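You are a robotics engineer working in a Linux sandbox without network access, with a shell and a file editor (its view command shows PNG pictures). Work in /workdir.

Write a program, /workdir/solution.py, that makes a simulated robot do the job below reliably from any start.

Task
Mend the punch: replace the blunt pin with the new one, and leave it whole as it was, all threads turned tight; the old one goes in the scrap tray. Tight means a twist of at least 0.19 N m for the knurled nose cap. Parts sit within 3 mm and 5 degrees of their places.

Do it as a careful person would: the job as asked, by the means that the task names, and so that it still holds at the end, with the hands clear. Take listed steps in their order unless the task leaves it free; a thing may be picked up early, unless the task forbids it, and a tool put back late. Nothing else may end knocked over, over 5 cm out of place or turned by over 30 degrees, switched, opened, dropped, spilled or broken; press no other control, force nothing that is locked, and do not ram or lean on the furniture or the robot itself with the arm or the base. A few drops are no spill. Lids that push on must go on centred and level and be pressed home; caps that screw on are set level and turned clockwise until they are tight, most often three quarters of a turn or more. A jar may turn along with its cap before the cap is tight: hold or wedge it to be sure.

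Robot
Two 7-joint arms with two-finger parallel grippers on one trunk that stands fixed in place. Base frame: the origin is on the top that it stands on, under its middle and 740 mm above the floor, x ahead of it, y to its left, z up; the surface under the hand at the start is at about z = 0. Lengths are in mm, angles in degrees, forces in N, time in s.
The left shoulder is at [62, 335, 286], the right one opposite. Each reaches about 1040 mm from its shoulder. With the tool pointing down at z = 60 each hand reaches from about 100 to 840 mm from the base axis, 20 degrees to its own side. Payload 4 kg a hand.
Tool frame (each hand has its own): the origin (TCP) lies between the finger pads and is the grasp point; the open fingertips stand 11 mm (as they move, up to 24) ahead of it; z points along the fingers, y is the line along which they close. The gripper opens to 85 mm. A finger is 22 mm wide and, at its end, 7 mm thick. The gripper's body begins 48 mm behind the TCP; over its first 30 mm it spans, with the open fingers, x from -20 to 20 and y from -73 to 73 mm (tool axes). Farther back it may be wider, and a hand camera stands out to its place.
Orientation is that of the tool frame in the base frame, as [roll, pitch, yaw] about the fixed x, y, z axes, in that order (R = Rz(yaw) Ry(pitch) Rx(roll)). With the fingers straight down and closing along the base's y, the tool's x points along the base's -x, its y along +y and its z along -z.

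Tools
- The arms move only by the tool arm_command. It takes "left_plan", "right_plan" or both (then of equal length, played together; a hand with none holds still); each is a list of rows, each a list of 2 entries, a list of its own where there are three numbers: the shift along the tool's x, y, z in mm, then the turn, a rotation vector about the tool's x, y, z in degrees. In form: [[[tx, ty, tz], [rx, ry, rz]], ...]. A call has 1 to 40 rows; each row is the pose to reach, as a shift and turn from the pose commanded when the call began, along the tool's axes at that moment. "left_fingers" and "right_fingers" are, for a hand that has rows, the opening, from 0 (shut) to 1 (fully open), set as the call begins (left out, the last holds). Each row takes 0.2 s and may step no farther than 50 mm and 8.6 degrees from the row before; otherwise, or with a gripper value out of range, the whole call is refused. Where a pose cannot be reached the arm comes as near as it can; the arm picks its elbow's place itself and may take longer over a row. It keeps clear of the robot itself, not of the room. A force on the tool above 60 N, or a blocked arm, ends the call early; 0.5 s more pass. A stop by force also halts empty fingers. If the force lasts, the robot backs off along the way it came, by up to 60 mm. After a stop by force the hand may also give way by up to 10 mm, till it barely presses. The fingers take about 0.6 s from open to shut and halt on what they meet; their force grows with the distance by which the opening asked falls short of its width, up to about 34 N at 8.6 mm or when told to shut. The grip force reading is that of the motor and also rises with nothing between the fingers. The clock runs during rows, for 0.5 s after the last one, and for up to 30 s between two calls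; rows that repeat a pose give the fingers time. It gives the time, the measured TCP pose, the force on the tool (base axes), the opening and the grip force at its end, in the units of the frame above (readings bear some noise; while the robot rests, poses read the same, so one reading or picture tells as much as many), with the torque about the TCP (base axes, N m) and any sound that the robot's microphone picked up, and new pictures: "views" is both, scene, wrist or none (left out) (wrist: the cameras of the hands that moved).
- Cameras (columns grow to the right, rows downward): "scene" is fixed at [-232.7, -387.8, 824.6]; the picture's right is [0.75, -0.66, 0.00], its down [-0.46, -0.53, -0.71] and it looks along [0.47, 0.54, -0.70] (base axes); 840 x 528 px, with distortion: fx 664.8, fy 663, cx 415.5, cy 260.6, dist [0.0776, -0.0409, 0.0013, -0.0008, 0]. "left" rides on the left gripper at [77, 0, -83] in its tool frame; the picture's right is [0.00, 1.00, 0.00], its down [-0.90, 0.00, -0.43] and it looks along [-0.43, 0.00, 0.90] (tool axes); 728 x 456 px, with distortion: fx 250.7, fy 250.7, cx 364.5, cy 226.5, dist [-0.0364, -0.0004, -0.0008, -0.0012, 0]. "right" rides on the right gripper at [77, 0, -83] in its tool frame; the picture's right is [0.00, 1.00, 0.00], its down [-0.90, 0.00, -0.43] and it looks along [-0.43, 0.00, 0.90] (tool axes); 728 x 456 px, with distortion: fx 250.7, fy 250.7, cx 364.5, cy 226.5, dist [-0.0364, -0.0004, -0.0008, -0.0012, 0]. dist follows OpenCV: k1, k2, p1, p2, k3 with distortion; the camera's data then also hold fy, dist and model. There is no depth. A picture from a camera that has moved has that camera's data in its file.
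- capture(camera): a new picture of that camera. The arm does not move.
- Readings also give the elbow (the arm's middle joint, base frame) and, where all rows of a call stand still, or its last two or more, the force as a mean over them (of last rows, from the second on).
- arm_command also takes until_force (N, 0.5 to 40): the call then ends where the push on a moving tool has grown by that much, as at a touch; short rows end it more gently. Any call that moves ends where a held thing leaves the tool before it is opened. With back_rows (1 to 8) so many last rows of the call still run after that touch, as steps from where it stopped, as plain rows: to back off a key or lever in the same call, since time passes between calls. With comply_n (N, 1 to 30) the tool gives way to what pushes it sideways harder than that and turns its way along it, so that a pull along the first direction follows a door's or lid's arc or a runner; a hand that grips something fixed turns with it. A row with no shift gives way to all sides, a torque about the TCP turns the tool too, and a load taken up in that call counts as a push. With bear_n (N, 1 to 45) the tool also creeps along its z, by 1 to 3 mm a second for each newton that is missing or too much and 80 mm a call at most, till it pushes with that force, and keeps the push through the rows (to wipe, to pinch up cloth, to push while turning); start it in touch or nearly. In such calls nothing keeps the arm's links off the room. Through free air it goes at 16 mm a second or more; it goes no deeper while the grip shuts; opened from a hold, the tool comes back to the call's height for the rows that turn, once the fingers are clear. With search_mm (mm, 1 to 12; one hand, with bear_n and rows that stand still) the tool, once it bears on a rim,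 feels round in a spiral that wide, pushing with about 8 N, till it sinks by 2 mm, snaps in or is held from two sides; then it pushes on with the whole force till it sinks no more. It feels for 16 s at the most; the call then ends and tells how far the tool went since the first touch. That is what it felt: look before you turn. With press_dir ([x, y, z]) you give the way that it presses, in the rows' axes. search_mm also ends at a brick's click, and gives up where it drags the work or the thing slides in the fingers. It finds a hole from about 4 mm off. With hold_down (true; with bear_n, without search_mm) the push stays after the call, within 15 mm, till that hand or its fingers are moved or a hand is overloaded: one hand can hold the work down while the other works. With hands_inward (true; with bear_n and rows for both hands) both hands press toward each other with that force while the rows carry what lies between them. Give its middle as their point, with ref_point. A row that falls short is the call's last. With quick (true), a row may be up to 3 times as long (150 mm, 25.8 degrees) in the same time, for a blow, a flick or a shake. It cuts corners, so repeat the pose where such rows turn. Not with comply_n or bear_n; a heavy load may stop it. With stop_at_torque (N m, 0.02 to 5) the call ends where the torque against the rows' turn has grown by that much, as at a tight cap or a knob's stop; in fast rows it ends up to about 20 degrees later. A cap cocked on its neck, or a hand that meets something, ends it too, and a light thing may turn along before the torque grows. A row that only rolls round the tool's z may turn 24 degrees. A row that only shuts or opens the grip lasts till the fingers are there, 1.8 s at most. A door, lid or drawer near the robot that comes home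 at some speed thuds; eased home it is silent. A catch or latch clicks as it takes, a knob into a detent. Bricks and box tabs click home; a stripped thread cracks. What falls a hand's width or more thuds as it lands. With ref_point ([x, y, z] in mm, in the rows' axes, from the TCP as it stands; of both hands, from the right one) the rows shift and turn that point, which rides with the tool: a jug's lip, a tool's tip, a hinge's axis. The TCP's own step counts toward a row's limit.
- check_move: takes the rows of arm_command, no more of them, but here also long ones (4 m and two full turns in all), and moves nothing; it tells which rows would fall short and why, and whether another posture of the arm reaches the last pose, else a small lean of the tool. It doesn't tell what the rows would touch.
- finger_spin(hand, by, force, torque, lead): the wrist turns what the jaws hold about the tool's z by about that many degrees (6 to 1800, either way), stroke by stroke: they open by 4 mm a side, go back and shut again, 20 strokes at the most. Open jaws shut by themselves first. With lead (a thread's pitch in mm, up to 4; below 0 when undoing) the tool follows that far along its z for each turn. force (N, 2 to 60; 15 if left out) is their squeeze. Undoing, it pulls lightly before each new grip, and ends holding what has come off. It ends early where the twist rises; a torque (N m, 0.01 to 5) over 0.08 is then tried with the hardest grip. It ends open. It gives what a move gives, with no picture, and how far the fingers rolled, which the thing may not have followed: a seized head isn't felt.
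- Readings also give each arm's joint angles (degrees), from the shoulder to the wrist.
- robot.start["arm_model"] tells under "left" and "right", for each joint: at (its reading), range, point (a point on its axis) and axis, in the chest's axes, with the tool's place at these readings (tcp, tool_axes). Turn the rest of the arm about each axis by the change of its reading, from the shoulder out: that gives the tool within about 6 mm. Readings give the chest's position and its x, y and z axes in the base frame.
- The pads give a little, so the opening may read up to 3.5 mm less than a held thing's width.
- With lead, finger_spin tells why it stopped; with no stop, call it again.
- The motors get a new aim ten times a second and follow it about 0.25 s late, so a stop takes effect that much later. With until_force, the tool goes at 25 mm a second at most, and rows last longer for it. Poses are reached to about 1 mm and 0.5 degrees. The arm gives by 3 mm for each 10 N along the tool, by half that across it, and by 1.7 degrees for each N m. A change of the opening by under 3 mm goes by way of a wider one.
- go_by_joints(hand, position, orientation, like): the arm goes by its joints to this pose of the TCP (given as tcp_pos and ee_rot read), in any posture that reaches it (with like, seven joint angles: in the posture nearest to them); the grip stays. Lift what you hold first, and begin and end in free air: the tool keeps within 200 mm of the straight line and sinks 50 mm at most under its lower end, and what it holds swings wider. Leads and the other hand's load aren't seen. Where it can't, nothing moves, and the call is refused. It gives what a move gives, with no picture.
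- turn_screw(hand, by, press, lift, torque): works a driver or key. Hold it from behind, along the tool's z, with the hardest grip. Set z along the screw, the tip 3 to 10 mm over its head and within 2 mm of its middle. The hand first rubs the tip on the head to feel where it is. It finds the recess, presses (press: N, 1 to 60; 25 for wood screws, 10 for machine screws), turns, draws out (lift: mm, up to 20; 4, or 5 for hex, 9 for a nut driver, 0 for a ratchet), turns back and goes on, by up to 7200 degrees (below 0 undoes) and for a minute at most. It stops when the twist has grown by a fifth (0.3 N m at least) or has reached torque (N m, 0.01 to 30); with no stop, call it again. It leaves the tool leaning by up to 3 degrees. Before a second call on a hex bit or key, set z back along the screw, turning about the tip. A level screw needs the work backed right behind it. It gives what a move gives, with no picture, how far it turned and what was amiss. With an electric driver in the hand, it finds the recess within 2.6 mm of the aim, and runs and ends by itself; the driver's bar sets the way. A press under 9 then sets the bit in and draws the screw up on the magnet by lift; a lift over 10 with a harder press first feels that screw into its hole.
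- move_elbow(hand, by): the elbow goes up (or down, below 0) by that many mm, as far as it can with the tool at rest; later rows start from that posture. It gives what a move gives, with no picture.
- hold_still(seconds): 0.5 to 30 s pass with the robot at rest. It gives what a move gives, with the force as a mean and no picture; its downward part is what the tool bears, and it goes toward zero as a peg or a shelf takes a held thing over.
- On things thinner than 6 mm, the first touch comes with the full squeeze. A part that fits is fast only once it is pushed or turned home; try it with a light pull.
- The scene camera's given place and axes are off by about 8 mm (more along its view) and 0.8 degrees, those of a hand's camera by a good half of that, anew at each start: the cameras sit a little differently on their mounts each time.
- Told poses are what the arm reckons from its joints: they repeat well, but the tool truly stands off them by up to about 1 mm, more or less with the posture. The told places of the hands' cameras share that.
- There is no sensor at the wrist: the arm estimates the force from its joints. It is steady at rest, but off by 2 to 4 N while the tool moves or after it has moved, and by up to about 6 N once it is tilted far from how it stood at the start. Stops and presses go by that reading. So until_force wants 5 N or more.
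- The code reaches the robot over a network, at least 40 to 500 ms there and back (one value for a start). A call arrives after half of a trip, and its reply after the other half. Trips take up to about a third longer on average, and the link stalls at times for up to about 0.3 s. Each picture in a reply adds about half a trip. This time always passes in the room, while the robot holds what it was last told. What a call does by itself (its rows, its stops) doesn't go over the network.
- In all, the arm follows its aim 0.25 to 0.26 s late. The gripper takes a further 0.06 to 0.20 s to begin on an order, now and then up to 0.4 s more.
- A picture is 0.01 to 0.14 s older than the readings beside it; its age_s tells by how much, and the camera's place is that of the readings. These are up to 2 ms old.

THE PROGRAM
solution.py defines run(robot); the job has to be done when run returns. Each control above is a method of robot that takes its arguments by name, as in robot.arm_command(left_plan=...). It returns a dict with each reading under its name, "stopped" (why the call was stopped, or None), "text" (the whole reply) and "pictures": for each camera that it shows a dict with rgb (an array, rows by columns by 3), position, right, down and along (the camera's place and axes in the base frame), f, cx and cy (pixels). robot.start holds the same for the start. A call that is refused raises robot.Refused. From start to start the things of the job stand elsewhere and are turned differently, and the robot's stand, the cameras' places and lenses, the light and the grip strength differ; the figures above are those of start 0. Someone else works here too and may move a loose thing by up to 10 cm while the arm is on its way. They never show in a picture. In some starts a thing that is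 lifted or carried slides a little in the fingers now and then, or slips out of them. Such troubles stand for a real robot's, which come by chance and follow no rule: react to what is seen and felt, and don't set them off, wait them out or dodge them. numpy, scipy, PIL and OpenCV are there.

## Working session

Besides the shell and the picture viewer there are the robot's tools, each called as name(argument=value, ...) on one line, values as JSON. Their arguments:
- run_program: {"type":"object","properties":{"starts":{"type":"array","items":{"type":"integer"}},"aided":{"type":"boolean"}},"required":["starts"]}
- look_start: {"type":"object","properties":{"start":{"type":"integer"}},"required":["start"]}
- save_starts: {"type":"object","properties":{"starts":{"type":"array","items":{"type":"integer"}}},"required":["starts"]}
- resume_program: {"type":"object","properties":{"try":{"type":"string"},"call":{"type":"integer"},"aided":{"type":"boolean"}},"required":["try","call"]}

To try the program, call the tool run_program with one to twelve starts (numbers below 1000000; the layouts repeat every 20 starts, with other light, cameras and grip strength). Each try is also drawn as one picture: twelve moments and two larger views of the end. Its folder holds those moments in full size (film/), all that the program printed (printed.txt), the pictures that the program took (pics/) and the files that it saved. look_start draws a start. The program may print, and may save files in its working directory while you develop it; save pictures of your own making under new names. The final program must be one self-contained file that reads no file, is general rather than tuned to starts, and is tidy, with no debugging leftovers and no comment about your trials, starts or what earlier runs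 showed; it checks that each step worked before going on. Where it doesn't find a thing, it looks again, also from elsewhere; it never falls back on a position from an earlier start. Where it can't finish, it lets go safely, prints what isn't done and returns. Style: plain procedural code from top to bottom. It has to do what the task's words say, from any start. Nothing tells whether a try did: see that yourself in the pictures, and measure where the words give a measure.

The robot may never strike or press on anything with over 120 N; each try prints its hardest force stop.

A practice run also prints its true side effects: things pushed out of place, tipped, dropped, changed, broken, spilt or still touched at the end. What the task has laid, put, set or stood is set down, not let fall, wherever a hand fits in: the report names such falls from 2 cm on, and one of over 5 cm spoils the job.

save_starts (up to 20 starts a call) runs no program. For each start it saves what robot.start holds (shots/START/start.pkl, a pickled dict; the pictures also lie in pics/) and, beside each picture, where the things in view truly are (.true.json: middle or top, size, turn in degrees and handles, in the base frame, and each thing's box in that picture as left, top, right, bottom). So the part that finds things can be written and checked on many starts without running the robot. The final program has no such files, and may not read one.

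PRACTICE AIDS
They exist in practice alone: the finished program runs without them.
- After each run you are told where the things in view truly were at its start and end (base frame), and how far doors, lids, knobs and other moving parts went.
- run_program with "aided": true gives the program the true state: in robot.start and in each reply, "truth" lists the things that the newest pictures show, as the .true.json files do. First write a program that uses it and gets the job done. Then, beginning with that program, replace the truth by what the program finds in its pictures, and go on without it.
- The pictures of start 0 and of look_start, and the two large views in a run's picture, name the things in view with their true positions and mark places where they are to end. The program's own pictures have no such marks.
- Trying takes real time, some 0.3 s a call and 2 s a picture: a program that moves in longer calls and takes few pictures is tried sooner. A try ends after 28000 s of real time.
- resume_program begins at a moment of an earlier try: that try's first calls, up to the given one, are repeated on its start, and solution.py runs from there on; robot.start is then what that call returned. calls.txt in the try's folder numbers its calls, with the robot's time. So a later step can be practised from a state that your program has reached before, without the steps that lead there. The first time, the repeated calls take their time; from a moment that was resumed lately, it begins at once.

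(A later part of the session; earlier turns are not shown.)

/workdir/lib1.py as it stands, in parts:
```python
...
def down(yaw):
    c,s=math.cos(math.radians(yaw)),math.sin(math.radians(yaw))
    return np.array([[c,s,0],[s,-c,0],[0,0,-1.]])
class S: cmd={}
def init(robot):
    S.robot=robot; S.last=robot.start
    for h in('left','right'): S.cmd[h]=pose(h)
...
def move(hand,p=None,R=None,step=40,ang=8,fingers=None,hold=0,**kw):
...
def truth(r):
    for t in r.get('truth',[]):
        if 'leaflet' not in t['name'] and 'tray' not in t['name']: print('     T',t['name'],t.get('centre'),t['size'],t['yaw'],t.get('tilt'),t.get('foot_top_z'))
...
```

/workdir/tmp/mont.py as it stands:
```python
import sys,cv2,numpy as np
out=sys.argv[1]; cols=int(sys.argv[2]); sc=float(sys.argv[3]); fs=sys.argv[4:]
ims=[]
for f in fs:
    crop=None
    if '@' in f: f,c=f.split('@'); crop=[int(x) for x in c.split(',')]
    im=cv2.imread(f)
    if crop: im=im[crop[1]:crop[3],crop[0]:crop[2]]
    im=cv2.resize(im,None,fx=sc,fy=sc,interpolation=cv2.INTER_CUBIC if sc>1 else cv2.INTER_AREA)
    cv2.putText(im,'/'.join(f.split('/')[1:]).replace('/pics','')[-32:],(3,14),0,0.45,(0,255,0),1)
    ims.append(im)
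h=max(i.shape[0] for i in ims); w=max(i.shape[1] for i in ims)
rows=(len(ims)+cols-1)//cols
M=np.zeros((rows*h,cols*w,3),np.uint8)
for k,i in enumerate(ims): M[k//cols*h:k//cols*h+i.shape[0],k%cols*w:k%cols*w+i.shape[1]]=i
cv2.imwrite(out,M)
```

View /workdir/tmp/v2.png

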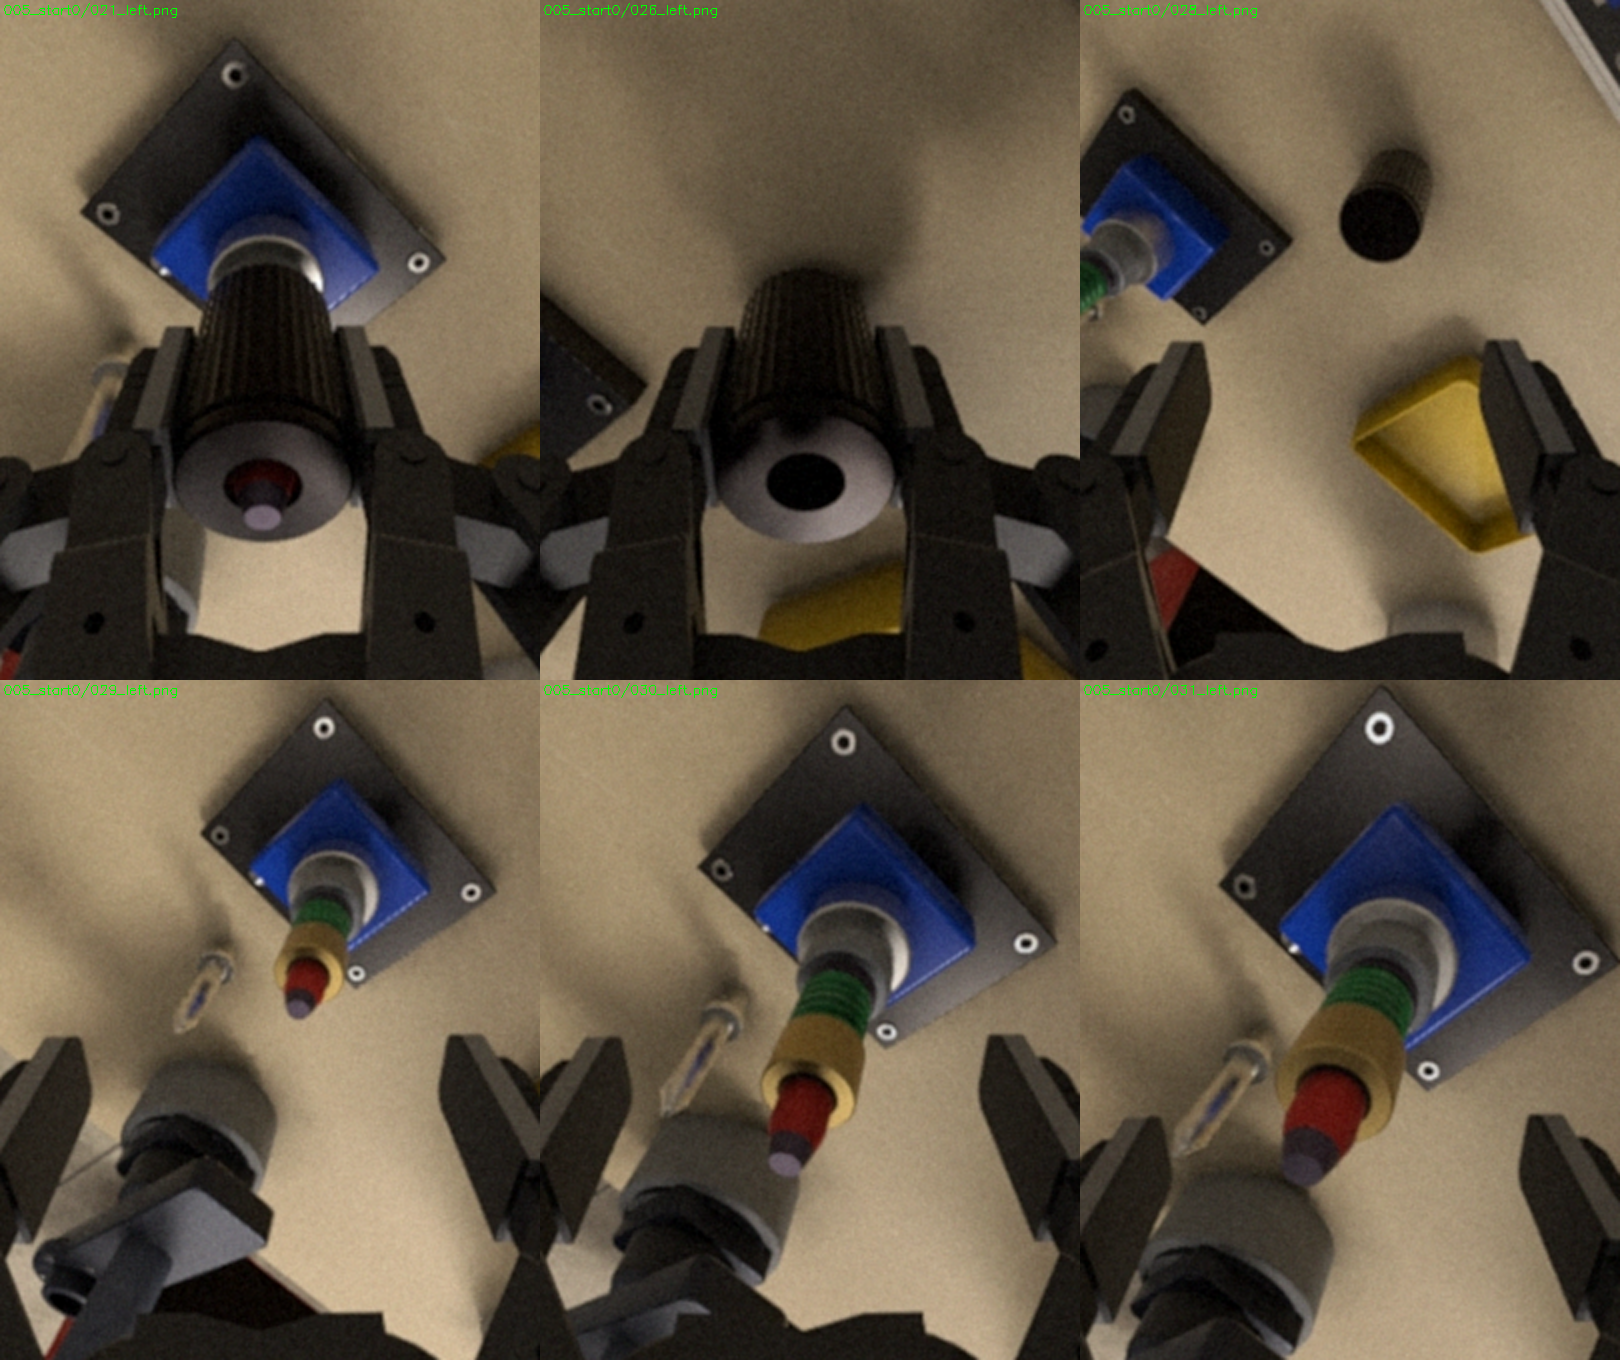

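```bash
cd /workdir; cat >> lib1.py <<'E'
def T(name,r=None):
    for t in (r or S.last).get('truth',[]):
        if name in t['name']: return t
def tshow(name,r=None):
    t=T(name,r)
    print('     T',name,t and (t.get('centre'),t['yaw'],t.get('tilt'),t.get('foot_top_z')))
def roll(hand,yaw,**kw):
    return move(hand,None,down(yaw),ang=kw.pop('ang',22),**kw)
def roll2(hand,deg,ang=22,hold=0,fingers=None,**kw):
    p0,R0=S.cmd[hand]
    return move(hand,None,R0@Rot.from_rotvec([0,0,deg],degrees=True).as_matrix(),ang=ang,hold=hold,fingers=fingers,**kw)
E
cat > tmp/e3.py <<'E'
def run(robot):
    init(robot)
    h='left'
    z=108
    move(h,[203,80,z],down(45))
    roll2(h,125,fingers=0.6)
    for k in range(11):
        move(h,fingers=0,hold=1)
        if k==0:
            for j in range(6): roll2(h,-2,ang=1,hold=2)
            roll2(h,-148,views='wrist'); tshow('cap')
        else:
            roll2(h,-160,views='wrist'); tshow('cap')
        z=min(z+160/360*1.5,114)
        if k>=7:
            p=S.cmd[h][0].copy()
            move(h,p+[0,0,3],step=1,hold=3,views='wrist'); tshow('cap')
            move(h,p,step=1,hold=1)
        if k==10: break
        move(h,[203,80,z],fingers=0.6,hold=1)
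        roll2(h,160)
    roll2(h,-10)
    move(h,[203,80,z+5],step=1,hold=3,views='wrist'); tshow('cap')
    move(h,[203,80,z+70],step=4,until_force=12,views='wrist'); truth(S.last)
E
cat lib1.py tmp/e3.py > solution.py
```

```text
(no output)
```

resume_program(try="003_start0", call=5, aided=true)

```text
start 0: the program ran to its end; ended at 141 s after 61 calls; force stops 0; side effects: mp cap is still touched; picture: runs/006_start0/film.png
truly, at the start (base frame, mm): new pin middle [112.0, 82.0, 40.0], turned -89.0 degrees; knurled nose cap middle [203.0, 80.0, 94.0], turned -90.0 degrees; blunt pin middle [203.0, 80.0, 97.0], turned -90.0 degrees; scrap tray top [228.0, -160.0, 4.0], turned -90.0 degrees; marking punch leaflet middle [528.0, 160.0, 133.0], turned -96.0 degrees; scrap tray middle [228.0, -160.0, 14.0], turned -90.0 degrees
truly, at the end (base frame, mm): new pin middle [112.0, 82.0, 40.0], turned -89.0 degrees; green die spring middle [203.0, 80.0, 91.0], turned -90.0 degrees; bronze guide bush middle [203.0, 80.0, 110.0], turned -90.0 degrees; knurled nose cap middle [203.0, 80.0, 170.0], turned -123.0 degrees; blunt pin middle [203.0, 80.0, 97.0], turned -90.0 degrees; scrap tray top [228.0, -160.0, 4.0], turned -90.0 degrees; scrap tray middle [228.0, -160.0, 14.0], turned -90.0 degrees; marking punch leaflet middle [528.0, 160.0, 133.0], turned -96.0 degrees
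8, 0.08] gap 51.2 0.0 []
113.7 left [203.  80. 114.] err [ 0.8 -0.1 -0.3] [-0.3 -0.2  0.3] F [-0.3, -0.2, -0.3] T [-0.19, -0.04, 0.0] gap 51.2 0.1 []
115.1 left [203.  80. 114.] err [ 0.2 -0.2 -0.3] [-0.3  0.   0.3] F [-1.11, 0.12, 0.27] T [-0.23, 0.03, 0.0] gap 36.0 33.6 []
117.9 left [203.  80. 114.] err [ 0.3  0.  -0.1] [-0.1  0.1  0.4] F [0.2, 2.2, 0.8] T [0.09, 0.08, 0.06] gap 36.0 33.9 []
     T cap ([203.0, 80.0, 100.0], 66.0, 0, [71.0, 130.0])
120.0 left [203.  80. 117.] err [-0.1 -0.2 -0.7] [-0.4  0.1  0.4] F [-0.42, 0.79, -3.03] T [-0.18, 0.0, 0.02] gap 36.0 33.5 []
     T cap ([203.0, 79.0, 103.0], 66.0, 0, [74.0, 132.0])
121.7 left [203.  80. 114.] err [ 0.4 -0.3 -0.2] [-0.3  0.1  0.4] F [-0.8, 2.2, 0.3] T [-0.13, 0.01, 0.13] gap 36.0 33.8 []
123.1 left [203.  80. 114.] err [ 0.4 -0.3 -0.2] [-0.3  0.1  0.4] F [-0.4, 0.72, -0.77] T [-0.09, -0.02, 0.11] gap 51.2 0.0 []
125.7 left [203.  80. 114.] err [ 0.8 -0.5 -0.1] [-0.1 -0.1 -0.1] F [-1.0, -0.2, -0.2] T [-0.11, -0.21, -0.05] gap 51.2 0.1 []
127.1 left [203.  80. 114.] err [ 0.3 -0.6 -0.3] [-0.   0.   0.1] F [-1.68, 0.1, 0.16] T [-0.08, -0.28, -0.07] gap 36.8 33.8 []
129.7 left [203.  80. 114.] err [ 0.2 -0.5 -0.2] [-0.2  0.   0.6] F [-0.1, 2.5, 1.2] T [-0.23, -0.09, 0.12] gap 36.8 34.3 []
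     T cap ([203.0, 80.0, 100.0], -133.0, 0, [71.0, 129.0])
131.8 left [203.  80. 117.] err [ 0.2 -0.2 -0.9] [-0.3  0.1  0.4] F [-0.27, 0.81, -2.4] T [-0.38, -0.2, 0.11] gap 36.8 34.0 []
     T cap ([203.0, 80.0, 103.0], -133.0, 0, [73.0, 132.0])
133.5 left [203.  80. 114.] err [ 0.1 -0.1 -0.2] [-0.3  0.1  0.4] F [-0.2, 0.4, -1.7] T [-0.26, -0.11, 0.09] gap 36.8 33.8 []
134.5 left [203.  80. 114.] err [ 0.4 -0.2 -0.2] [-0.4 -0.   0.5] F [0.3, -0.3, -0.2] T [-0.08, -0.02, 0.08] gap 36.8 33.9 []
136.8 left [203.  80. 119.] err [ 0.2 -0.4 -0.6] [-0.4 -0.   0.4] F [-1.06, 0.68, -1.61] T [-0.29, -0.26, 0.06] gap 36.8 33.9 []
     T cap ([203.0, 79.0, 105.0], -123.0, 0, [76.0, 134.0])
141.2 left [203.  80. 184.] err [ 0.4  0.5 -0.1] [-0.3 -0.   0.4] F [-0.8, 0.8, -2.1] T [-0.12, -0.07, -0.09] gap 36.8 33.3 []
     T new pin [112.0, 82.0, 40.0] [21.0, 21.0, 80.0] -89.0 0 [0.0, 80.0]
     T green die spring [203.0, 80.0, 91.0] [21.0, 21.0, 22.0] -90.0 0 [80.0, 102.0]
     T bronze guide bush [203.0, 80.0, 110.0] [22.0, 22.0, 16.0] -90.0 0 [102.0, 118.0]
     T knurled nose cap [203.0, 80.0, 170.0] [37.0, 37.0, 58.0] -123.0 0 [141.0, 200.0]
     T blunt pin [203.0, 80.0, 97.0] [21.0, 21.0, 79.0] -90.0 0 [57.0, 136.0]
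```

```bash
cd /workdir; R=$(ls -d runs/* | tail -1); cat $R/printed.txt | grep -v 'new pin' | head -100 | cut -c1-190
```

```text
11.9 left [203.  80. 108.] err [ 0.7 -0.1 -0.6] [0.  0.  0.1] F [-0.1, -0.3, -0.3] T [0.03, 0.15, 0.13] gap 85.2 0.1 []
14.4 left [203.  80. 108.] err [ 0.2 -0.2 -0.1] [-0.3 -0.2  0. ] F [-0.9, -0.5, -0.6] T [0.02, -0.18, -0.04] gap 51.2 0.1 []
16.0 left [203.  80. 108.] err [ 0.3 -0.1 -0.2] [-0.3 -0.1  0.3] F [-0.02, -0.55, -0.64] T [0.1, -0.01, 0.02] gap 36.4 33.9 []
17.6 left [203.  80. 108.] err [ 0.3 -0.2 -0.2] [-0.3 -0.1  0.2] F [-0.05, -0.23, -1.03] T [0.14, -0.13, -0.07] gap 36.0 32.6 []
19.4 left [203.  80. 108.] err [ 0.4 -0.2 -0.2] [-0.3  0.   0.1] F [-0.07, 0.44, 0.26] T [0.03, -0.01, 0.0] gap 36.0 32.0 []
20.9 left [203.  80. 108.] err [ 0.3 -0.2 -0.2] [-0.3 -0.1 -0.4] F [0.76, 0.83, -0.56] T [-0.11, 0.03, -0.32] gap 35.6 32.1 []
22.5 left [203.  80. 108.] err [ 0.3 -0.2 -0.2] [-0.3 -0.1 -0.3] F [0.35, 0.91, -1.08] T [-0.05, 0.0, -0.3] gap 35.6 32.1 []
24.1 left [203.  80. 108.] err [ 0.3 -0.2 -0.2] [-0.3 -0.  -0.4] F [0.98, -0.14, -0.53] T [0.05, 0.06, -0.34] gap 35.6 32.2 []
25.6 left [203.  80. 108.] err [ 0.4 -0.2 -0.1] [-0.3 -0.  -0.2] F [0.69, 0.73, 0.56] T [-0.13, 0.1, -0.35] gap 35.6 32.7 []
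28.2 left [203.  80. 108.] err [0.2 0.2 0.3] [-0.4 -0.   0.6] F [-2.6, 3.8, 3.4] T [-0.28, -0.21, 0.1] gap 35.6 32.1 []
     T cap ([203.0, 80.0, 95.0], 65.0, 0, [66.0, 124.0])
31.0 left [203.   80.  108.7] err [ 0.2  0.2 -0.5] [-0.4 -0.   0.3] F [-0.5, -0.3, -0.8] T [-0.16, -0.16, 0.06] gap 51.2 0.0 []
33.8 left [203.   80.  108.7] err [ 1.  -0.6 -0.5] [-0.4 -0.2  0.2] F [-0.8, 0.2, 0.1] T [-0.07, -0.09, -0.08] gap 51.2 0.2 []
35.4 left [203.   80.  108.7] err [ 0.5 -1.   0. ] [-0.3 -0.2  0.3] F [-0.33, 0.3, -0.68] T [-0.04, 0.0, -0.03] gap 36.8 33.8 []
38.0 left [203.   80.  108.7] err [0.4 1.  0.6] [-0.  -0.1  0.6] F [-0.7, 3.9, 2.6] T [0.04, -0.05, 0.09] gap 36.8 33.7 []
     T cap ([203.0, 80.0, 96.0], -135.0, 0, [66.0, 125.0])
40.0 left [203.   80.  109.3] err [ 0.4 -0.4 -0.2] [-0.  -0.1  0.3] F [0.1, 0.2, -1.1] T [-0.08, 0.02, 0.1] gap 51.2 0.0 []
42.6 left [203.   80.  109.3] err [ 1.5 -1.  -0.4] [-0.4 -0.3 -0.1] F [0.4, 0.3, -1.3] T [-0.3, 0.04, 0.05] gap 51.2 0.1 []
44.5 left [203.   80.  109.3] err [ 0.1 -0.6 -0.4] [-0.3 -0.2  0.1] F [-0.11, 0.89, -0.2] T [-0.48, 0.02, 0.04] gap 36.8 32.9 []
47.1 left [203.   80.  109.3] err [0.3 0.2 0.4] [-0.3 -0.   0.7] F [0.4, 4.9, 3.3] T [-0.09, -0.21, 0.08] gap 36.8 33.8 []
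     T cap ([203.0, 80.0, 96.0], 26.0, 0, [67.0, 125.0])
49.4 left [203.  80. 110.] err [ 0.4 -1.  -0.5] [-0.2 -0.1  0.4] F [-0.3, 0.9, -0.2] T [-0.26, -0.09, 0.24] gap 51.2 0.0 []
52.0 left [203.  80. 110.] err [ 1.  -1.4  0.1] [-0.2 -0.  -0.1] F [0.4, 0.5, -1.4] T [-0.23, 0.07, 0.05] gap 51.2 0.1 []
53.4 left [203.  80. 110.] err [ 0.3 -0.8  0.2] [-0.1  0.1  0.2] F [-0.05, -0.2, -0.81] T [-0.08, 0.04, 0.09] gap 35.6 33.8 []
56.1 left [203.  80. 110.] err [0.3 0.9 1. ] [-0.4 -0.   0.3] F [-1.5, 4.1, 3.6] T [0.01, 0.06, 0.08] gap 35.6 33.7 []
     T cap ([203.0, 80.0, 97.0], -174.0, 0, [68.0, 126.0])
58.2 left [203.   80.  110.7] err [ 0.3 -0.5  0.2] [-0.4 -0.   0.2] F [-0.9, 0.3, -0.9] T [-0.06, -0.11, 0.14] gap 51.2 0.0 []
61.0 left [203.   80.  110.7] err [ 0.8 -0.7 -0.2] [-0.1  0.1  0.3] F [-0.5, 0.3, -0.5] T [-0.2, -0.09, 0.05] gap 51.2 0.1 []
62.9 left [203.   80.  110.7] err [ 0.2 -0.5 -0.2] [-0.2  0.1  0.1] F [0.5, 0.5, 0.17] T [-0.23, 0.16, 0.08] gap 36.8 33.7 []
65.6 left [203.   80.  110.7] err [0.3 0.4 0.5] [-0.4 -0.   1. ] F [-0.9, 5.9, 3.3] T [-0.23, -0.27, 0.05] gap 36.8 33.4 []
     T cap ([203.0, 80.0, 98.0], -14.0, 0, [68.0, 127.0])
67.5 left [203.   80.  111.3] err [ 0.4 -1.  -0.3] [-0.4 -0.   0.6] F [-0.6, 0.5, 0.3] T [-0.19, -0.17, 0.1] gap 51.2 0.0 []
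70.1 left [203.   80.  111.3] err [ 0.7 -0.4  0.3] [-0.4 -0.3  0. ] F [0.3, 1.3, 0.3] T [-0.33, -0.09, 0.12] gap 51.2 0.1 []
72.0 left [203.   80.  111.3] err [ 0.2 -0.3 -0. ] [-0.3 -0.1  0.3] F [0.16, 0.58, -0.04] T [-0.25, -0.08, 0.11] gap 36.8 33.5 []
74.8 left [203.   80.  111.3] err [0.3 0.2 0.8] [-0.1 -0.1  0.9] F [0.0, 4.9, 2.8] T [0.06, -0.11, 0.05] gap 36.8 33.8 []
     T cap ([203.0, 80.0, 98.0], 147.0, 0, [69.0, 127.0])
76.7 left [203.  80. 112.] err [ 1.1 -0.4 -0.1] [-0.1 -0.1  0.3] F [-0.4, -0.7, -1.1] T [0.04, -0.14, 0.11] gap 51.2 0.0 []
79.3 left [203.  80. 112.] err [ 0.6 -0.9 -0.3] [-0.3 -0.2  0.1] F [0.6, 0.4, -0.4] T [-0.15, 0.22, 0.12] gap 51.2 0.1 []
80.9 left [203.  80. 112.] err [ 0.2 -0.9 -0.5] [-0.3 -0.2  0.4] F [-0.8, 0.63, 0.16] T [-0.18, -0.11, 0.09] gap 36.0 33.7 []
83.5 left [203.  80. 112.] err [0.2 0.7 0.2] [-0.4 -0.   0.6] F [1.2, 4.0, 0.5] T [-0.25, 0.17, -0.1] gap 35.6 33.7 []
     T cap ([203.0, 80.0, 99.0], -54.0, 0, [70.0, 128.0])
85.7 left [203.   80.  112.7] err [ 0.3 -0.5 -0.1] [-0.5 -0.   0.4] F [-0.2, 0.6, 0.0] T [-0.44, -0.04, -0.04] gap 51.2 0.0 []
88.4 left [203.   80.  112.7] err [ 0.3 -0.6 -0.1] [-0.2 -0.   0.3] F [-0.7, -0.2, -1.0] T [-0.12, -0.09, 0.12] gap 51.2 0.0 []
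90.0 left [203.   80.  112.7] err [ 0.2 -0.7  0. ] [-0.2 -0.   0.4] F [-1.0, -0.22, -0.77] T [-0.13, -0.07, 0.1] gap 36.8 33.8 []
92.6 left [203.   80.  112.7] err [0.2 0.6 0.4] [-0.4 -0.   0.6] F [0.4, 4.7, 3.0] T [-0.22, -0.06, 0.06] gap 36.8 33.7 []
     T cap ([203.0, 80.0, 100.0], 106.0, 0, [70.0, 129.0])
94.7 left [203.   80.  115.7] err [ 0.2  0.6 -2.6] [-0.4 -0.1  0.7] F [1.68, 2.85, -6.52] T [-0.31, -0.05, 0.05] gap 36.8 33.4 []
     T cap ([203.0, 80.0, 100.0], 106.0, 0, [70.0, 129.0])
96.4 left [203.   80.  112.7] err [0.2 0.6 0.4] [-0.4 -0.1  0.7] F [-0.3, 4.5, 3.3] T [-0.23, -0.16, 0.05] gap 36.8 33.5 []
98.4 left [203.   80.  113.3] err [ 0.2 -0.7 -0.2] [-0.4 -0.   0.4] F [-0.7, -0.3, 0.0] T [-0.2, -0.14, 0.11] gap 51.2 0.1 []
101.0 left [203.   80.  113.3] err [ 0.2 -0.8  0.6] [-0.6 -0.1  0. ] F [-0.6, 0.2, -1.3] T [-0.1, -0.08, -0.17] gap 51.2 0.0 []
102.6 left [203.   80.  113.3] err [ 0.7 -0.9 -0.2] [-0.5  0.   0.2] F [-0.32, -0.71, -0.85] T [0.14, -0.07, -0.17] gap 36.8 33.5 []
105.2 left [203.   80.  113.3] err [0.4 0.7 0.5] [-0.3 -0.   0.6] F [0.4, 4.3, 1.0] T [-0.15, -0.12, 0.01] gap 36.8 33.3 []
     T cap ([203.0, 80.0, 100.0], -94.0, 0, [71.0, 129.0])
107.2 left [203.   80.  116.3] err [ 0.4  0.7 -2.5] [-0.2 -0.1  0.6] F [1.38, 3.62, -5.08] T [-0.19, -0.08, -0.01] gap 36.8 34.0 []
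     T cap ([203.0, 80.0, 100.0], -93.0, 0, [71.0, 129.0])
108.9 left [203.   80.  113.3] err [0.4 0.7 0.5] [-0.2  0.   0.6] F [0.6, 5.1, 1.0] T [-0.19, -0.09, -0.02] gap 36.8 34.4 []
110.9 left [203.  80. 114.] err [ 0.3 -0.5 -0.3] [-0.2 -0.1  0.2] F [0.1, 0.5, -0.6] T [-0.18, 0.08, 0.08] gap 51.2 0.0 []
113.7 left [203.  80. 114.] err [ 0.8 -0.1 -0.3] [-0.3 -0.2  0.3] F [-0.3, -0.2, -0.3] T [-0.19, -0.04, 0.0] gap 51.2 0.1 []
115.1 left [203.  80. 114.] err [ 0.2 -0.2 -0.3] [-0.3  0.   0.3] F [-1.11, 0.12, 0.27] T [-0.23, 0.03, 0.0] gap 36.0 33.6 []
117.9 left [203.  80. 114.] err [ 0.3  0.  -0.1] [-0.1  0.1  0.4] F [0.2, 2.2, 0.8] T [0.09, 0.08, 0.06] gap 36.0 33.9 []
     T cap ([203.0, 80.0, 100.0], 66.0, 0, [71.0, 130.0])
120.0 left [203.  80. 117.] err [-0.1 -0.2 -0.7] [-0.4  0.1  0.4] F [-0.42, 0.79, -3.03] T [-0.18, 0.0, 0.02] gap 36.0 33.5 []
     T cap ([203.0, 79.0, 103.0], 66.0, 0, [74.0, 132.0])
121.7 left [203.  80. 114.] err [ 0.4 -0.3 -0.2] [-0.3  0.1  0.4] F [-0.8, 2.2, 0.3] T [-0.13, 0.01, 0.13] gap 36.0 33.8 []
123.1 left [203.  80. 114.] err [ 0.4 -0.3 -0.2] [-0.3  0.1  0.4] F [-0.4, 0.72, -0.77] T [-0.09, -0.02, 0.11] gap 51.2 0.0 []
125.7 left [203.  80. 114.] err [ 0.8 -0.5 -0.1] [-0.1 -0.1 -0.1] F [-1.0, -0.2, -0.2] T [-0.11, -0.21, -0.05] gap 51.2 0.1 []
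127.1 left [203.  80. 114.] err [ 0.3 -0.6 -0.3] [-0.   0.   0.1] F [-1.68, 0.1, 0.16] T [-0.08, -0.28, -0.07] gap 36.8 33.8 []
129.7 left [203.  80. 114.] err [ 0.2 -0.5 -0.2] [-0.2  0.   0.6] F [-0.1, 2.5, 1.2] T [-0.23, -0.09, 0.12] gap 36.8 34.3 []
     T cap ([203.0, 80.0, 100.0], -133.0, 0, [71.0, 129.0])
131.8 left [203.  80. 117.] err [ 0.2 -0.2 -0.9] [-0.3  0.1  0.4] F [-0.27, 0.81, -2.4] T [-0.38, -0.2, 0.11] gap 36.8 34.0 []
     T cap ([203.0, 80.0, 103.0], -133.0, 0, [73.0, 132.0])
133.5 left [203.  80. 114.] err [ 0.1 -0.1 -0.2] [-0.3  0.1  0.4] F [-0.2, 0.4, -1.7] T [-0.26, -0.11, 0.09] gap 36.8 33.8 []
134.5 left [203.  80. 114.] err [ 0.4 -0.2 -0.2] [-0.4 -0.   0.5] F [0.3, -0.3, -0.2] T [-0.08, -0.02, 0.08] gap 36.8 33.9 []
136.8 left [203.  80. 119.] err [ 0.2 -0.4 -0.6] [-0.4 -0.   0.4] F [-1.06, 0.68, -1.61] T [-0.29, -0.26, 0.06] gap 36.8 33.9 []
     T cap ([203.0, 79.0, 105.0], -123.0, 0, [76.0, 134.0])
141.2 left [203.  80. 184.] err [ 0.4  0.5 -0.1] [-0.3 -0.   0.4] F [-0.8, 0.8, -2.1] T [-0.12, -0.07, -0.09] gap 36.8 33.3 []
     T green die spring [203.0, 80.0, 91.0] [21.0, 21.0, 22.0] -90.0 0 [80.0, 102.0]
     T bronze guide bush [203.0, 80.0, 110.0] [22.0, 22.0, 16.0] -90.0 0 [102.0, 118.0]
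     T knurled nose cap [203.0, 80.0, 170.0] [37.0, 37.0, 58.0] -123.0 0 [141.0, 200.0]
     T blunt pin [203.0, 80.0, 97.0] [21.0, 21.0, 79.0] -90.0 0 [57.0, 136.0]
```

```bash
cd /workdir; tail -1 runs/006_start0/calls.txt; cat > tmp/e3.py <<'E'
def put(h,xy,z,name,op):
    move(h,[xy[0],xy[1],z+10],step=25)
    move(h,[xy[0],xy[1],z-4],step=2,until_force=6,views='wrist'); tshow(name)
    move(h,fingers=op,hold=1)
    move(h,[xy[0],xy[1],120],step=20,views='wrist'); tshow(name)
def run(robot):
    init(robot)
    h='left'
    R=down(30)
    move(h,[203,80,195],R)
    move(h,[310,-20,195])
    put(h,[310,-20],43,'cap',0.7)
    move(h,[310,-20,180]); move(h,[203,80,180],fingers=0.5,views='wrist')
    move(h,[203,80,127],step=15,views='wrist')
    move(h,fingers=0,hold=1,views='wrist')
    move(h,[203,80,175],step=4,until_force=12,views='wrist'); tshow('bush')
    move(h,[320,50,175])
    put(h,[320,50],25,'bush',0.5)
    move(h,[320,50,180]); move(h,[203,80,180],fingers=0.5,views='wrist')
    move(h,[203,80,107],step=15,views='wrist')
    move(h,fingers=0,hold=1,views='wrist')
    move(h,[203,80,175],step=4,until_force=12,views='wrist'); tshow('spring')
    move(h,[320,120,175])
    put(h,[320,120],27,'spring',0.5)
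    move(h,[320,120,180]); move(h,[203,80,180],fingers=0.4,views='wrist')
    move(h,[203,80,118],step=15,views='wrist')
    move(h,fingers=0,hold=1,views='wrist')
    move(h,[203,80,160],step=4,until_force=12,views='wrist'); tshow('blunt')
    move(h,[228,-160,160],views='wrist')
    put(h,[228,-160],65,'blunt',0.4)
    move(h,[228,-160,180])
    move(h,[203,80,180],views='wrist')
    move(h,[203,80,120],views='wrist')
    move(h,[203-50,80-30,120],views='wrist')
    move(h,[112,82,130],views='wrist')
    move(h,[112,82,61],step=15,views='wrist')
    move(h,fingers=0,hold=1,views='wrist'); tshow('new')
    move(h,[112,82,160],step=10,views='wrist'); tshow('new')
    move(h,[203,80,160],views='wrist'); tshow('new')
E
cat lib1.py tmp/e3.py > solution.py
```

```text
66 141.2 s arm_command
```

resume_program(try="006_start0", call=66, aided=true)

```text
start 0: the program ran to its end; ended at 228 s after 45 calls; force stops 0; side effects: mp pin is still touched; picture: runs/007_start0/film.png
truly, at the start (base frame, mm): new pin middle [112.0, 82.0, 40.0], turned -89.0 degrees; knurled nose cap middle [203.0, 80.0, 94.0], turned -90.0 degrees; blunt pin middle [203.0, 80.0, 97.0], turned -90.0 degrees; scrap tray top [228.0, -160.0, 4.0], turned -90.0 degrees; marking punch leaflet middle [528.0, 160.0, 133.0], turned -96.0 degrees; scrap tray middle [228.0, -160.0, 14.0], turned -90.0 degrees
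truly, at the end (base frame, mm): new pin middle [203.0, 80.0, 139.0], turned -89.0 degrees; green die spring middle [320.0, 120.0, 11.0], turned -90.0 degrees; bronze guide bush middle [319.0, 50.0, 8.0], turned -90.0 degrees; knurled nose cap middle [309.0, -21.0, 29.0], turned 176.0 degrees; blunt pin middle [227.0, -159.0, 44.0], turned -90.0 degrees; scrap tray top [228.0, -160.0, 4.0], turned -90.0 degrees; scrap tray middle [228.0, -160.0, 14.0], turned -90.0 degrees; marking punch leaflet middle [528.0, 160.0, 133.0], turned -96.0 degrees
[]
199.6 left [203.  80. 118.] err [ 0.5  0.2 -0.3] [0. 0. 0.] F [-1.17, 0.36, 0.21] T [-0.2, -0.2, 0.02] gap 12.0 33.6 []
202.7 left [203.  80. 160.] err [ 0.3 -0.1 -0.2] [0. 0. 0.] F [-1.0, 0.6, -1.3] T [-0.36, -0.13, 0.11] gap 12.0 34.3 []
     T blunt ([203.0, 80.0, 138.0], -90.0, 0, [99.0, 178.0])
205.2 left [ 228. -160.  160.] err [ 0.  -0.2 -0.1] [-0.   0.1 -0. ] F [0.8, 0.7, -1.8] T [-0.24, 0.09, 0.04] gap 12.0 34.0 []
206.9 left [ 228. -160.   75.] err [-0.3 -0.1  0.3] [-0.   0.1 -0. ] F [-0.7, -0.4, -1.8] T [0.06, -0.15, -0.16] gap 12.0 33.8 []
209.5 left [ 228. -160.   61.] err [-0.5  0.4  3.9] [0. 0. 0.] F [-1.1, -0.4, 0.1] T [0.09, -0.19, 0.05] gap 12.0 33.6 ["stopped in row 8 (left hand): the force on the tool changed by as much as was asked; the commanded pose now lies on the row's line, as far along as the tool got"]
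     T blunt ([227.0, -159.0, 44.0], -90.0, 0, [4.0, 83.0])
211.0 left [ 227.5 -159.6   64.9] err [ 0.1  0.  -0.1] [0. 0. 0.] F [-1.24, -0.37, -0.38] T [0.06, -0.22, 0.05] gap 33.6 0.0 []
212.3 left [ 228. -160.  120.] err [-0.1 -0.2  0. ] [-0.1 -0.  -0. ] F [-0.5, 0.9, -0.2] T [-0.19, -0.09, 0.05] gap 33.6 0.0 []
     T blunt ([227.0, -159.0, 44.0], -90.0, 0, [4.0, 83.0])
213.7 left [ 228. -160.  180.] err [0.1 0.  0.2] [-0.1 -0.  -0. ] F [0.2, -0.1, -1.0] T [-0.08, -0.02, 0.03] gap 33.6 0.1 []
215.8 left [203.  80. 180.] err [ 0.4  0.5 -0.1] [-0.3  0.1  0. ] F [-0.7, 0.4, -1.1] T [-0.25, -0.14, 0.1] gap 33.6 0.1 []
217.2 left [203.  80. 120.] err [ 0.6  0.2 -0.3] [0.2 0.1 0. ] F [-0.4, 0.3, -0.7] T [-0.2, 0.07, 0.06] gap 33.6 0.0 []
218.4 left [153.  50. 120.] err [-0.3  0.2  0. ] [ 0.1 -0.2 -0. ] F [-0.8, -0.5, -0.3] T [-0.06, -0.16, -0.07] gap 33.6 0.1 []
219.7 left [112.  82. 130.] err [ 0.1  0.  -0.1] [-0.1  0.  -0. ] F [-1.2, 0.9, 0.2] T [-0.32, -0.11, 0.0] gap 33.6 0.1 []
221.6 left [112.  82.  61.] err [ 0.6  0.4 -0.7] [ 0.1 -0.   0. ] F [0.4, 0.1, -0.1] T [-0.26, 0.04, 0.16] gap 33.6 0.1 []
223.3 left [112.  82.  61.] err [ 0.7  0.2 -0.3] [0. 0. 0.] F [0.53, -0.04, 0.0] T [-0.21, 0.08, 0.16] gap 12.0 33.9 []
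     T new ([112.0, 82.0, 40.0], -89.0, 0, [0.0, 80.0])
226.2 left [112.  82. 160.] err [ 0.9 -0.6 -0.2] [0. 0. 0.] F [-0.6, 0.3, -0.8] T [-0.23, -0.12, 0.12] gap 12.0 34.0 []
     T new ([112.0, 81.0, 139.0], -89.0, 0, [99.0, 179.0])
227.7 left [203.  80. 160.] err [ 0.4  0.6 -0.6] [0.  0.1 0. ] F [-0.9, 0.6, -1.4] T [-0.13, -0.15, 0.03] gap 12.0 34.0 []
     T new ([203.0, 80.0, 139.0], -89.0, 0, [99.0, 179.0])
```

```bash
cd /workdir; R=$(ls -d runs/* | tail -1); cat $R/printed.txt | head -52 | cut -c1-150; ls $R/pics | grep png | tr '\n' ' '
```

```text
143.8 left [203.  80. 195.] err [-0.3 -0.5  0.4] [ 0.   0.1 -0.1] F [-0.6, 1.4, -2.8] T [-0.31, -0.02, 0.0] gap 36.8 33.8 []
145.5 left [310. -20. 195.] err [ 0.2 -0.7 -1. ] [ 0.   0.1 -0. ] F [-0.2, 0.4, -2.3] T [-0.15, 0.11, 0.04] gap 36.8 33.7 []
147.4 left [310. -20.  53.] err [-0.2 -0.7 -0.3] [-0.   0.1  0. ] F [0.3, 1.0, -1.5] T [-0.36, -0.08, -0.01] gap 36.8 33.9 []
149.7 left [310. -20.  39.] err [-0.5 -0.8  4.1] [ 0.   0.1 -0. ] F [-1.0, 0.5, -2.2] T [-0.27, -0.13, 0.09] gap 36.8 33.8 ["stopped in row 7 (left ha
     T cap ([309.0, -21.0, 29.0], 176.0, 0, [0.0, 59.0])
151.4 left [309.5 -20.8  43.1] err [ 0.1 -0.1  0.1] [0. 0. 0.] F [-0.88, 0.32, -0.22] T [-0.23, -0.11, 0.09] gap 59.2 0.0 []
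153.0 left [310. -20. 120.] err [0.1 0.  0. ] [-0.1 -0.   0. ] F [0.1, 0.0, -0.1] T [-0.06, -0.12, -0.05] gap 59.2 0.0 []
     T cap ([309.0, -21.0, 29.0], 176.0, 0, [0.0, 58.0])
154.3 left [310. -20. 180.] err [-0.2 -0.1  0.3] [-0.1 -0.   0. ] F [-0.8, -0.3, -1.6] T [0.01, -0.08, -0.12] gap 59.2 0.1 []
155.9 left [203.  80. 180.] err [-0.4 -0.2 -0.2] [-0.3 -0.1  0.1] F [-0.5, 0.1, -0.5] T [0.05, -0.16, 0.11] gap 42.4 0.0 []
157.6 left [203.  80. 127.] err [ 0.   0.6 -0.6] [ 0.1  0.  -0. ] F [-1.7, -0.3, -0.3] T [0.01, -0.24, 0.1] gap 42.4 0.1 []
159.5 left [203.  80. 127.] err [-0.1  0.5 -0.4] [0. 0. 0.] F [-0.83, -0.27, -0.39] T [-0.02, -0.13, 0.1] gap 22.0 34.5 []
163.0 left [203.  80. 175.] err [0.4 0.7 0.1] [-0.   0.1 -0. ] F [-0.3, 0.4, -0.7] T [-0.09, -0.04, 0.11] gap 22.0 34.4 []
     T bush ([203.0, 80.0, 158.0], -90.0, 0, [150.0, 166.0])
164.7 left [320.  50. 175.] err [ 0.   0.2 -0.5] [ 0.1 -0.  -0. ] F [-0.4, 0.0, -1.3] T [-0.09, -0.06, -0.01] gap 22.0 34.4 []
166.7 left [320.  50.  35.] err [ 0.2  1.  -0.2] [ 0.  -0.2 -0. ] F [-0.4, 0.1, -0.7] T [-0.08, -0.17, -0.08] gap 22.0 33.6 []
169.1 left [320.  50.  21.] err [0.1 0.2 3.8] [ 0.1 -0.2 -0. ] F [0.4, 0.5, 0.1] T [-0.09, -0.01, -0.09] gap 22.0 34.0 ["stopped in row 8 (left hand):
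     T bush ([320.0, 50.0, 8.0], -90.0, 0, [0.0, 16.0])
170.8 left [320.1  50.2  24.8] err [ 0.  -0.1 -0.1] [0. 0. 0.] F [-0.17, 0.12, -0.21] T [-0.07, -0.04, -0.07] gap 42.8 0.1 []
172.6 left [320.  50. 120.] err [ 0.6 -0.1  0.5] [-0.1 -0.  -0. ] F [1.1, 0.3, -1.0] T [-0.14, 0.04, -0.1] gap 42.8 0.1 []
     T bush ([319.0, 50.0, 8.0], -90.0, 0, [0.0, 16.0])
173.9 left [320.  50. 180.] err [0.6 0.  0.9] [-0.2 -0.1 -0. ] F [-0.9, 0.2, -1.2] T [-0.02, -0.29, 0.03] gap 42.8 0.1 []
175.4 left [203.  80. 180.] err [ 0.2  0.4 -0.3] [-0.2 -0.1 -0. ] F [-1.3, -0.2, -0.1] T [-0.05, -0.22, -0.07] gap 42.8 0.0 []
177.4 left [203.  80. 107.] err [ 0.2 -0.1 -0.1] [0.1 0.  0. ] F [0.0, 0.4, -0.9] T [-0.16, -0.04, -0.08] gap 42.8 0.1 []
178.9 left [203.  80. 107.] err [ 0.2  0.  -0.2] [0. 0. 0.] F [-0.03, 1.05, -0.39] T [-0.3, -0.02, -0.09] gap 20.8 33.6 []
183.4 left [203.  80. 175.] err [0.2 0.8 0.1] [-0.   0.1 -0. ] F [-0.3, -0.8, -0.9] T [0.01, -0.09, 0.09] gap 20.8 33.8 []
     T spring ([203.0, 81.0, 160.0], -90.0, 0, [148.0, 171.0])
185.1 left [320. 120. 175.] err [ 0.4  0.3 -0.5] [-0.   0.1 -0. ] F [-1.2, 0.1, -0.6] T [-0.06, -0.27, -0.02] gap 20.8 33.4 []
187.2 left [320. 120.  37.] err [ 0.1  0.4 -0.5] [0. 0. 0.] F [-0.5, 0.3, -1.6] T [-0.01, -0.08, 0.12] gap 20.8 33.8 []
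189.6 left [320. 120.  23.] err [0.4 0.1 3.8] [0. 0. 0.] F [-1.6, 0.0, 0.7] T [-0.05, -0.24, 0.2] gap 20.8 33.9 ["stopped in row 8 (left hand): the fo
     T spring ([320.0, 120.0, 11.0], -90.0, 0, [0.0, 22.0])
191.3 left [320.4 120.1  26.8] err [ 0.  -0.1 -0.1] [0. 0. 0.] F [-1.32, 0.24, 0.78] T [-0.13, -0.17, 0.19] gap 42.8 0.0 []
193.1 left [320. 120. 120.] err [0.3 0.4 0.5] [-0.1 -0.  -0. ] F [0.0, 1.0, -1.5] T [-0.43, 0.14, -0.12] gap 42.8 0.0 []
     T spring ([320.0, 120.0, 11.0], -90.0, 0, [0.0, 22.0])
194.4 left [320. 120. 180.] err [ 0.2  0.  -0.4] [-0.2 -0.1 -0. ] F [-1.2, 0.9, -0.4] T [-0.17, -0.21, 0.02] gap 42.8 0.1 []
196.0 left [203.  80. 180.] err [ 0.1  0.5 -0.5] [-0.  -0.1  0.1] F [0.2, 0.4, 0.1] T [0.07, -0.17, -0.09] gap 33.6 0.0 []
197.9 left [203.  80. 118.] err [ 0.5 -0.1  0. ] [0.1 0.  0. ] F [-0.4, 0.0, 0.8] T [-0.16, -0.1, 0.06] gap 33.6 0.0 []
199.6 left [203.  80. 118.] err [ 0.5  0.2 -0.3] [0. 0. 0.] F [-1.17, 0.36, 0.21] T [-0.2, -0.2, 0.02] gap 12.0 33.6 []
202.7 left [203.  80. 160.] err [ 0.3 -0.1 -0.2] [0. 0. 0.] F [-1.0, 0.6, -1.3] T [-0.36, -0.13, 0.11] gap 12.0 34.3 []
     T blunt ([203.0, 80.0, 138.0], -90.0, 0, [99.0, 178.0])
205.2 left [ 228. -160.  160.] err [ 0.  -0.2 -0.1] [-0.   0.1 -0. ] F [0.8, 0.7, -1.8] T [-0.24, 0.09, 0.04] gap 12.0 34.0 []
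206.9 left [ 228. -160.   75.] err [-0.3 -0.1  0.3] [-0.   0.1 -0. ] F [-0.7, -0.4, -1.8] T [0.06, -0.15, -0.16] gap 12.0 33.8 []
209.5 left [ 228. -160.   61.] err [-0.5  0.4  3.9] [0. 0. 0.] F [-1.1, -0.4, 0.1] T [0.09, -0.19, 0.05] gap 12.0 33.6 ["stopped in row 8 (left hand):
     T blunt ([227.0, -159.0, 44.0], -90.0, 0, [4.0, 83.0])
211.0 left [ 227.5 -159.6   64.9] err [ 0.1  0.  -0.1] [0. 0. 0.] F [-1.24, -0.37, -0.38] T [0.06, -0.22, 0.05] gap 33.6 0.0 []
212.3 left [ 228. -160.  120.] err [-0.1 -0.2  0. ] [-0.1 -0.  -0. ] F [-0.5, 0.9, -0.2] T [-0.19, -0.09, 0.05] gap 33.6 0.0 []
     T blunt ([227.0, -159.0, 44.0], -90.0, 0, [4.0, 83.0])
213.7 left [ 228. -160.  180.] err [0.1 0.  0.2] [-0.1 -0.  -0. ] F [0.2, -0.1, -1.0] T [-0.08, -0.02, 0.03] gap 33.6 0.1 []
215.8 left [203.  80. 180.] err [ 0.4  0.5 -0.1] [-0.3  0.1  0. ] F [-0.7, 0.4, -1.1] T [-0.25, -0.14, 0.1] gap 33.6 0.1 []
217.2 left [203.  80. 120.] err [ 0.6  0.2 -0.3] [0.2 0.1 0. ] F [-0.4, 0.3, -0.7] T [-0.2, 0.07, 0.06] gap 33.6 0.0 []
218.4 left [153.  50. 120.] err [-0.3  0.2  0. ] [ 0.1 -0.2 -0. ] F [-0.8, -0.5, -0.3] T [-0.06, -0.16, -0.07] gap 33.6 0.1 []
219.7 left [112.  82. 130.] err [ 0.1  0.  -0.1] [-0.1  0.  -0. ] F [-1.2, 0.9, 0.2] T [-0.32, -0.11, 0.0] gap 33.6 0.1 []
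087_left.png 092_left.png 095_left.png 097_left.png 098_left.png 099_left.png 101_left.png 104_left.png 107_left.png 109_left.png 110_left.png 111_left.png 113_left.png 116_left.png 119_left.png 121_left.png 122_left.png 123_left.png 125_left.png 126_left.png 128_left.png 131_left.png 133_left.png 134_left.png 135_left.png 136_left.png 137_left.png 138_left.png 140_left.png 141_left.png 
```

```bash
cd /workdir; P=runs/007_start0/pics; C=250,110,480,400; python3 tmp/mont.py tmp/v2.png 4 1.8 $P/099_left.png@$C $P/111_left.png@$C $P/122_left.png@$C $P/125_left.png@$C  $P/134_left.png@$C $P/135_left.png@250,60,480,350 $P/136_left.png@$C $P/137_left.png@$C $P/138_left.png@$C $P/141_left.png@$C $P/104_left.png@$C $P/116_left.png@$C
```

```text
(no output)
```

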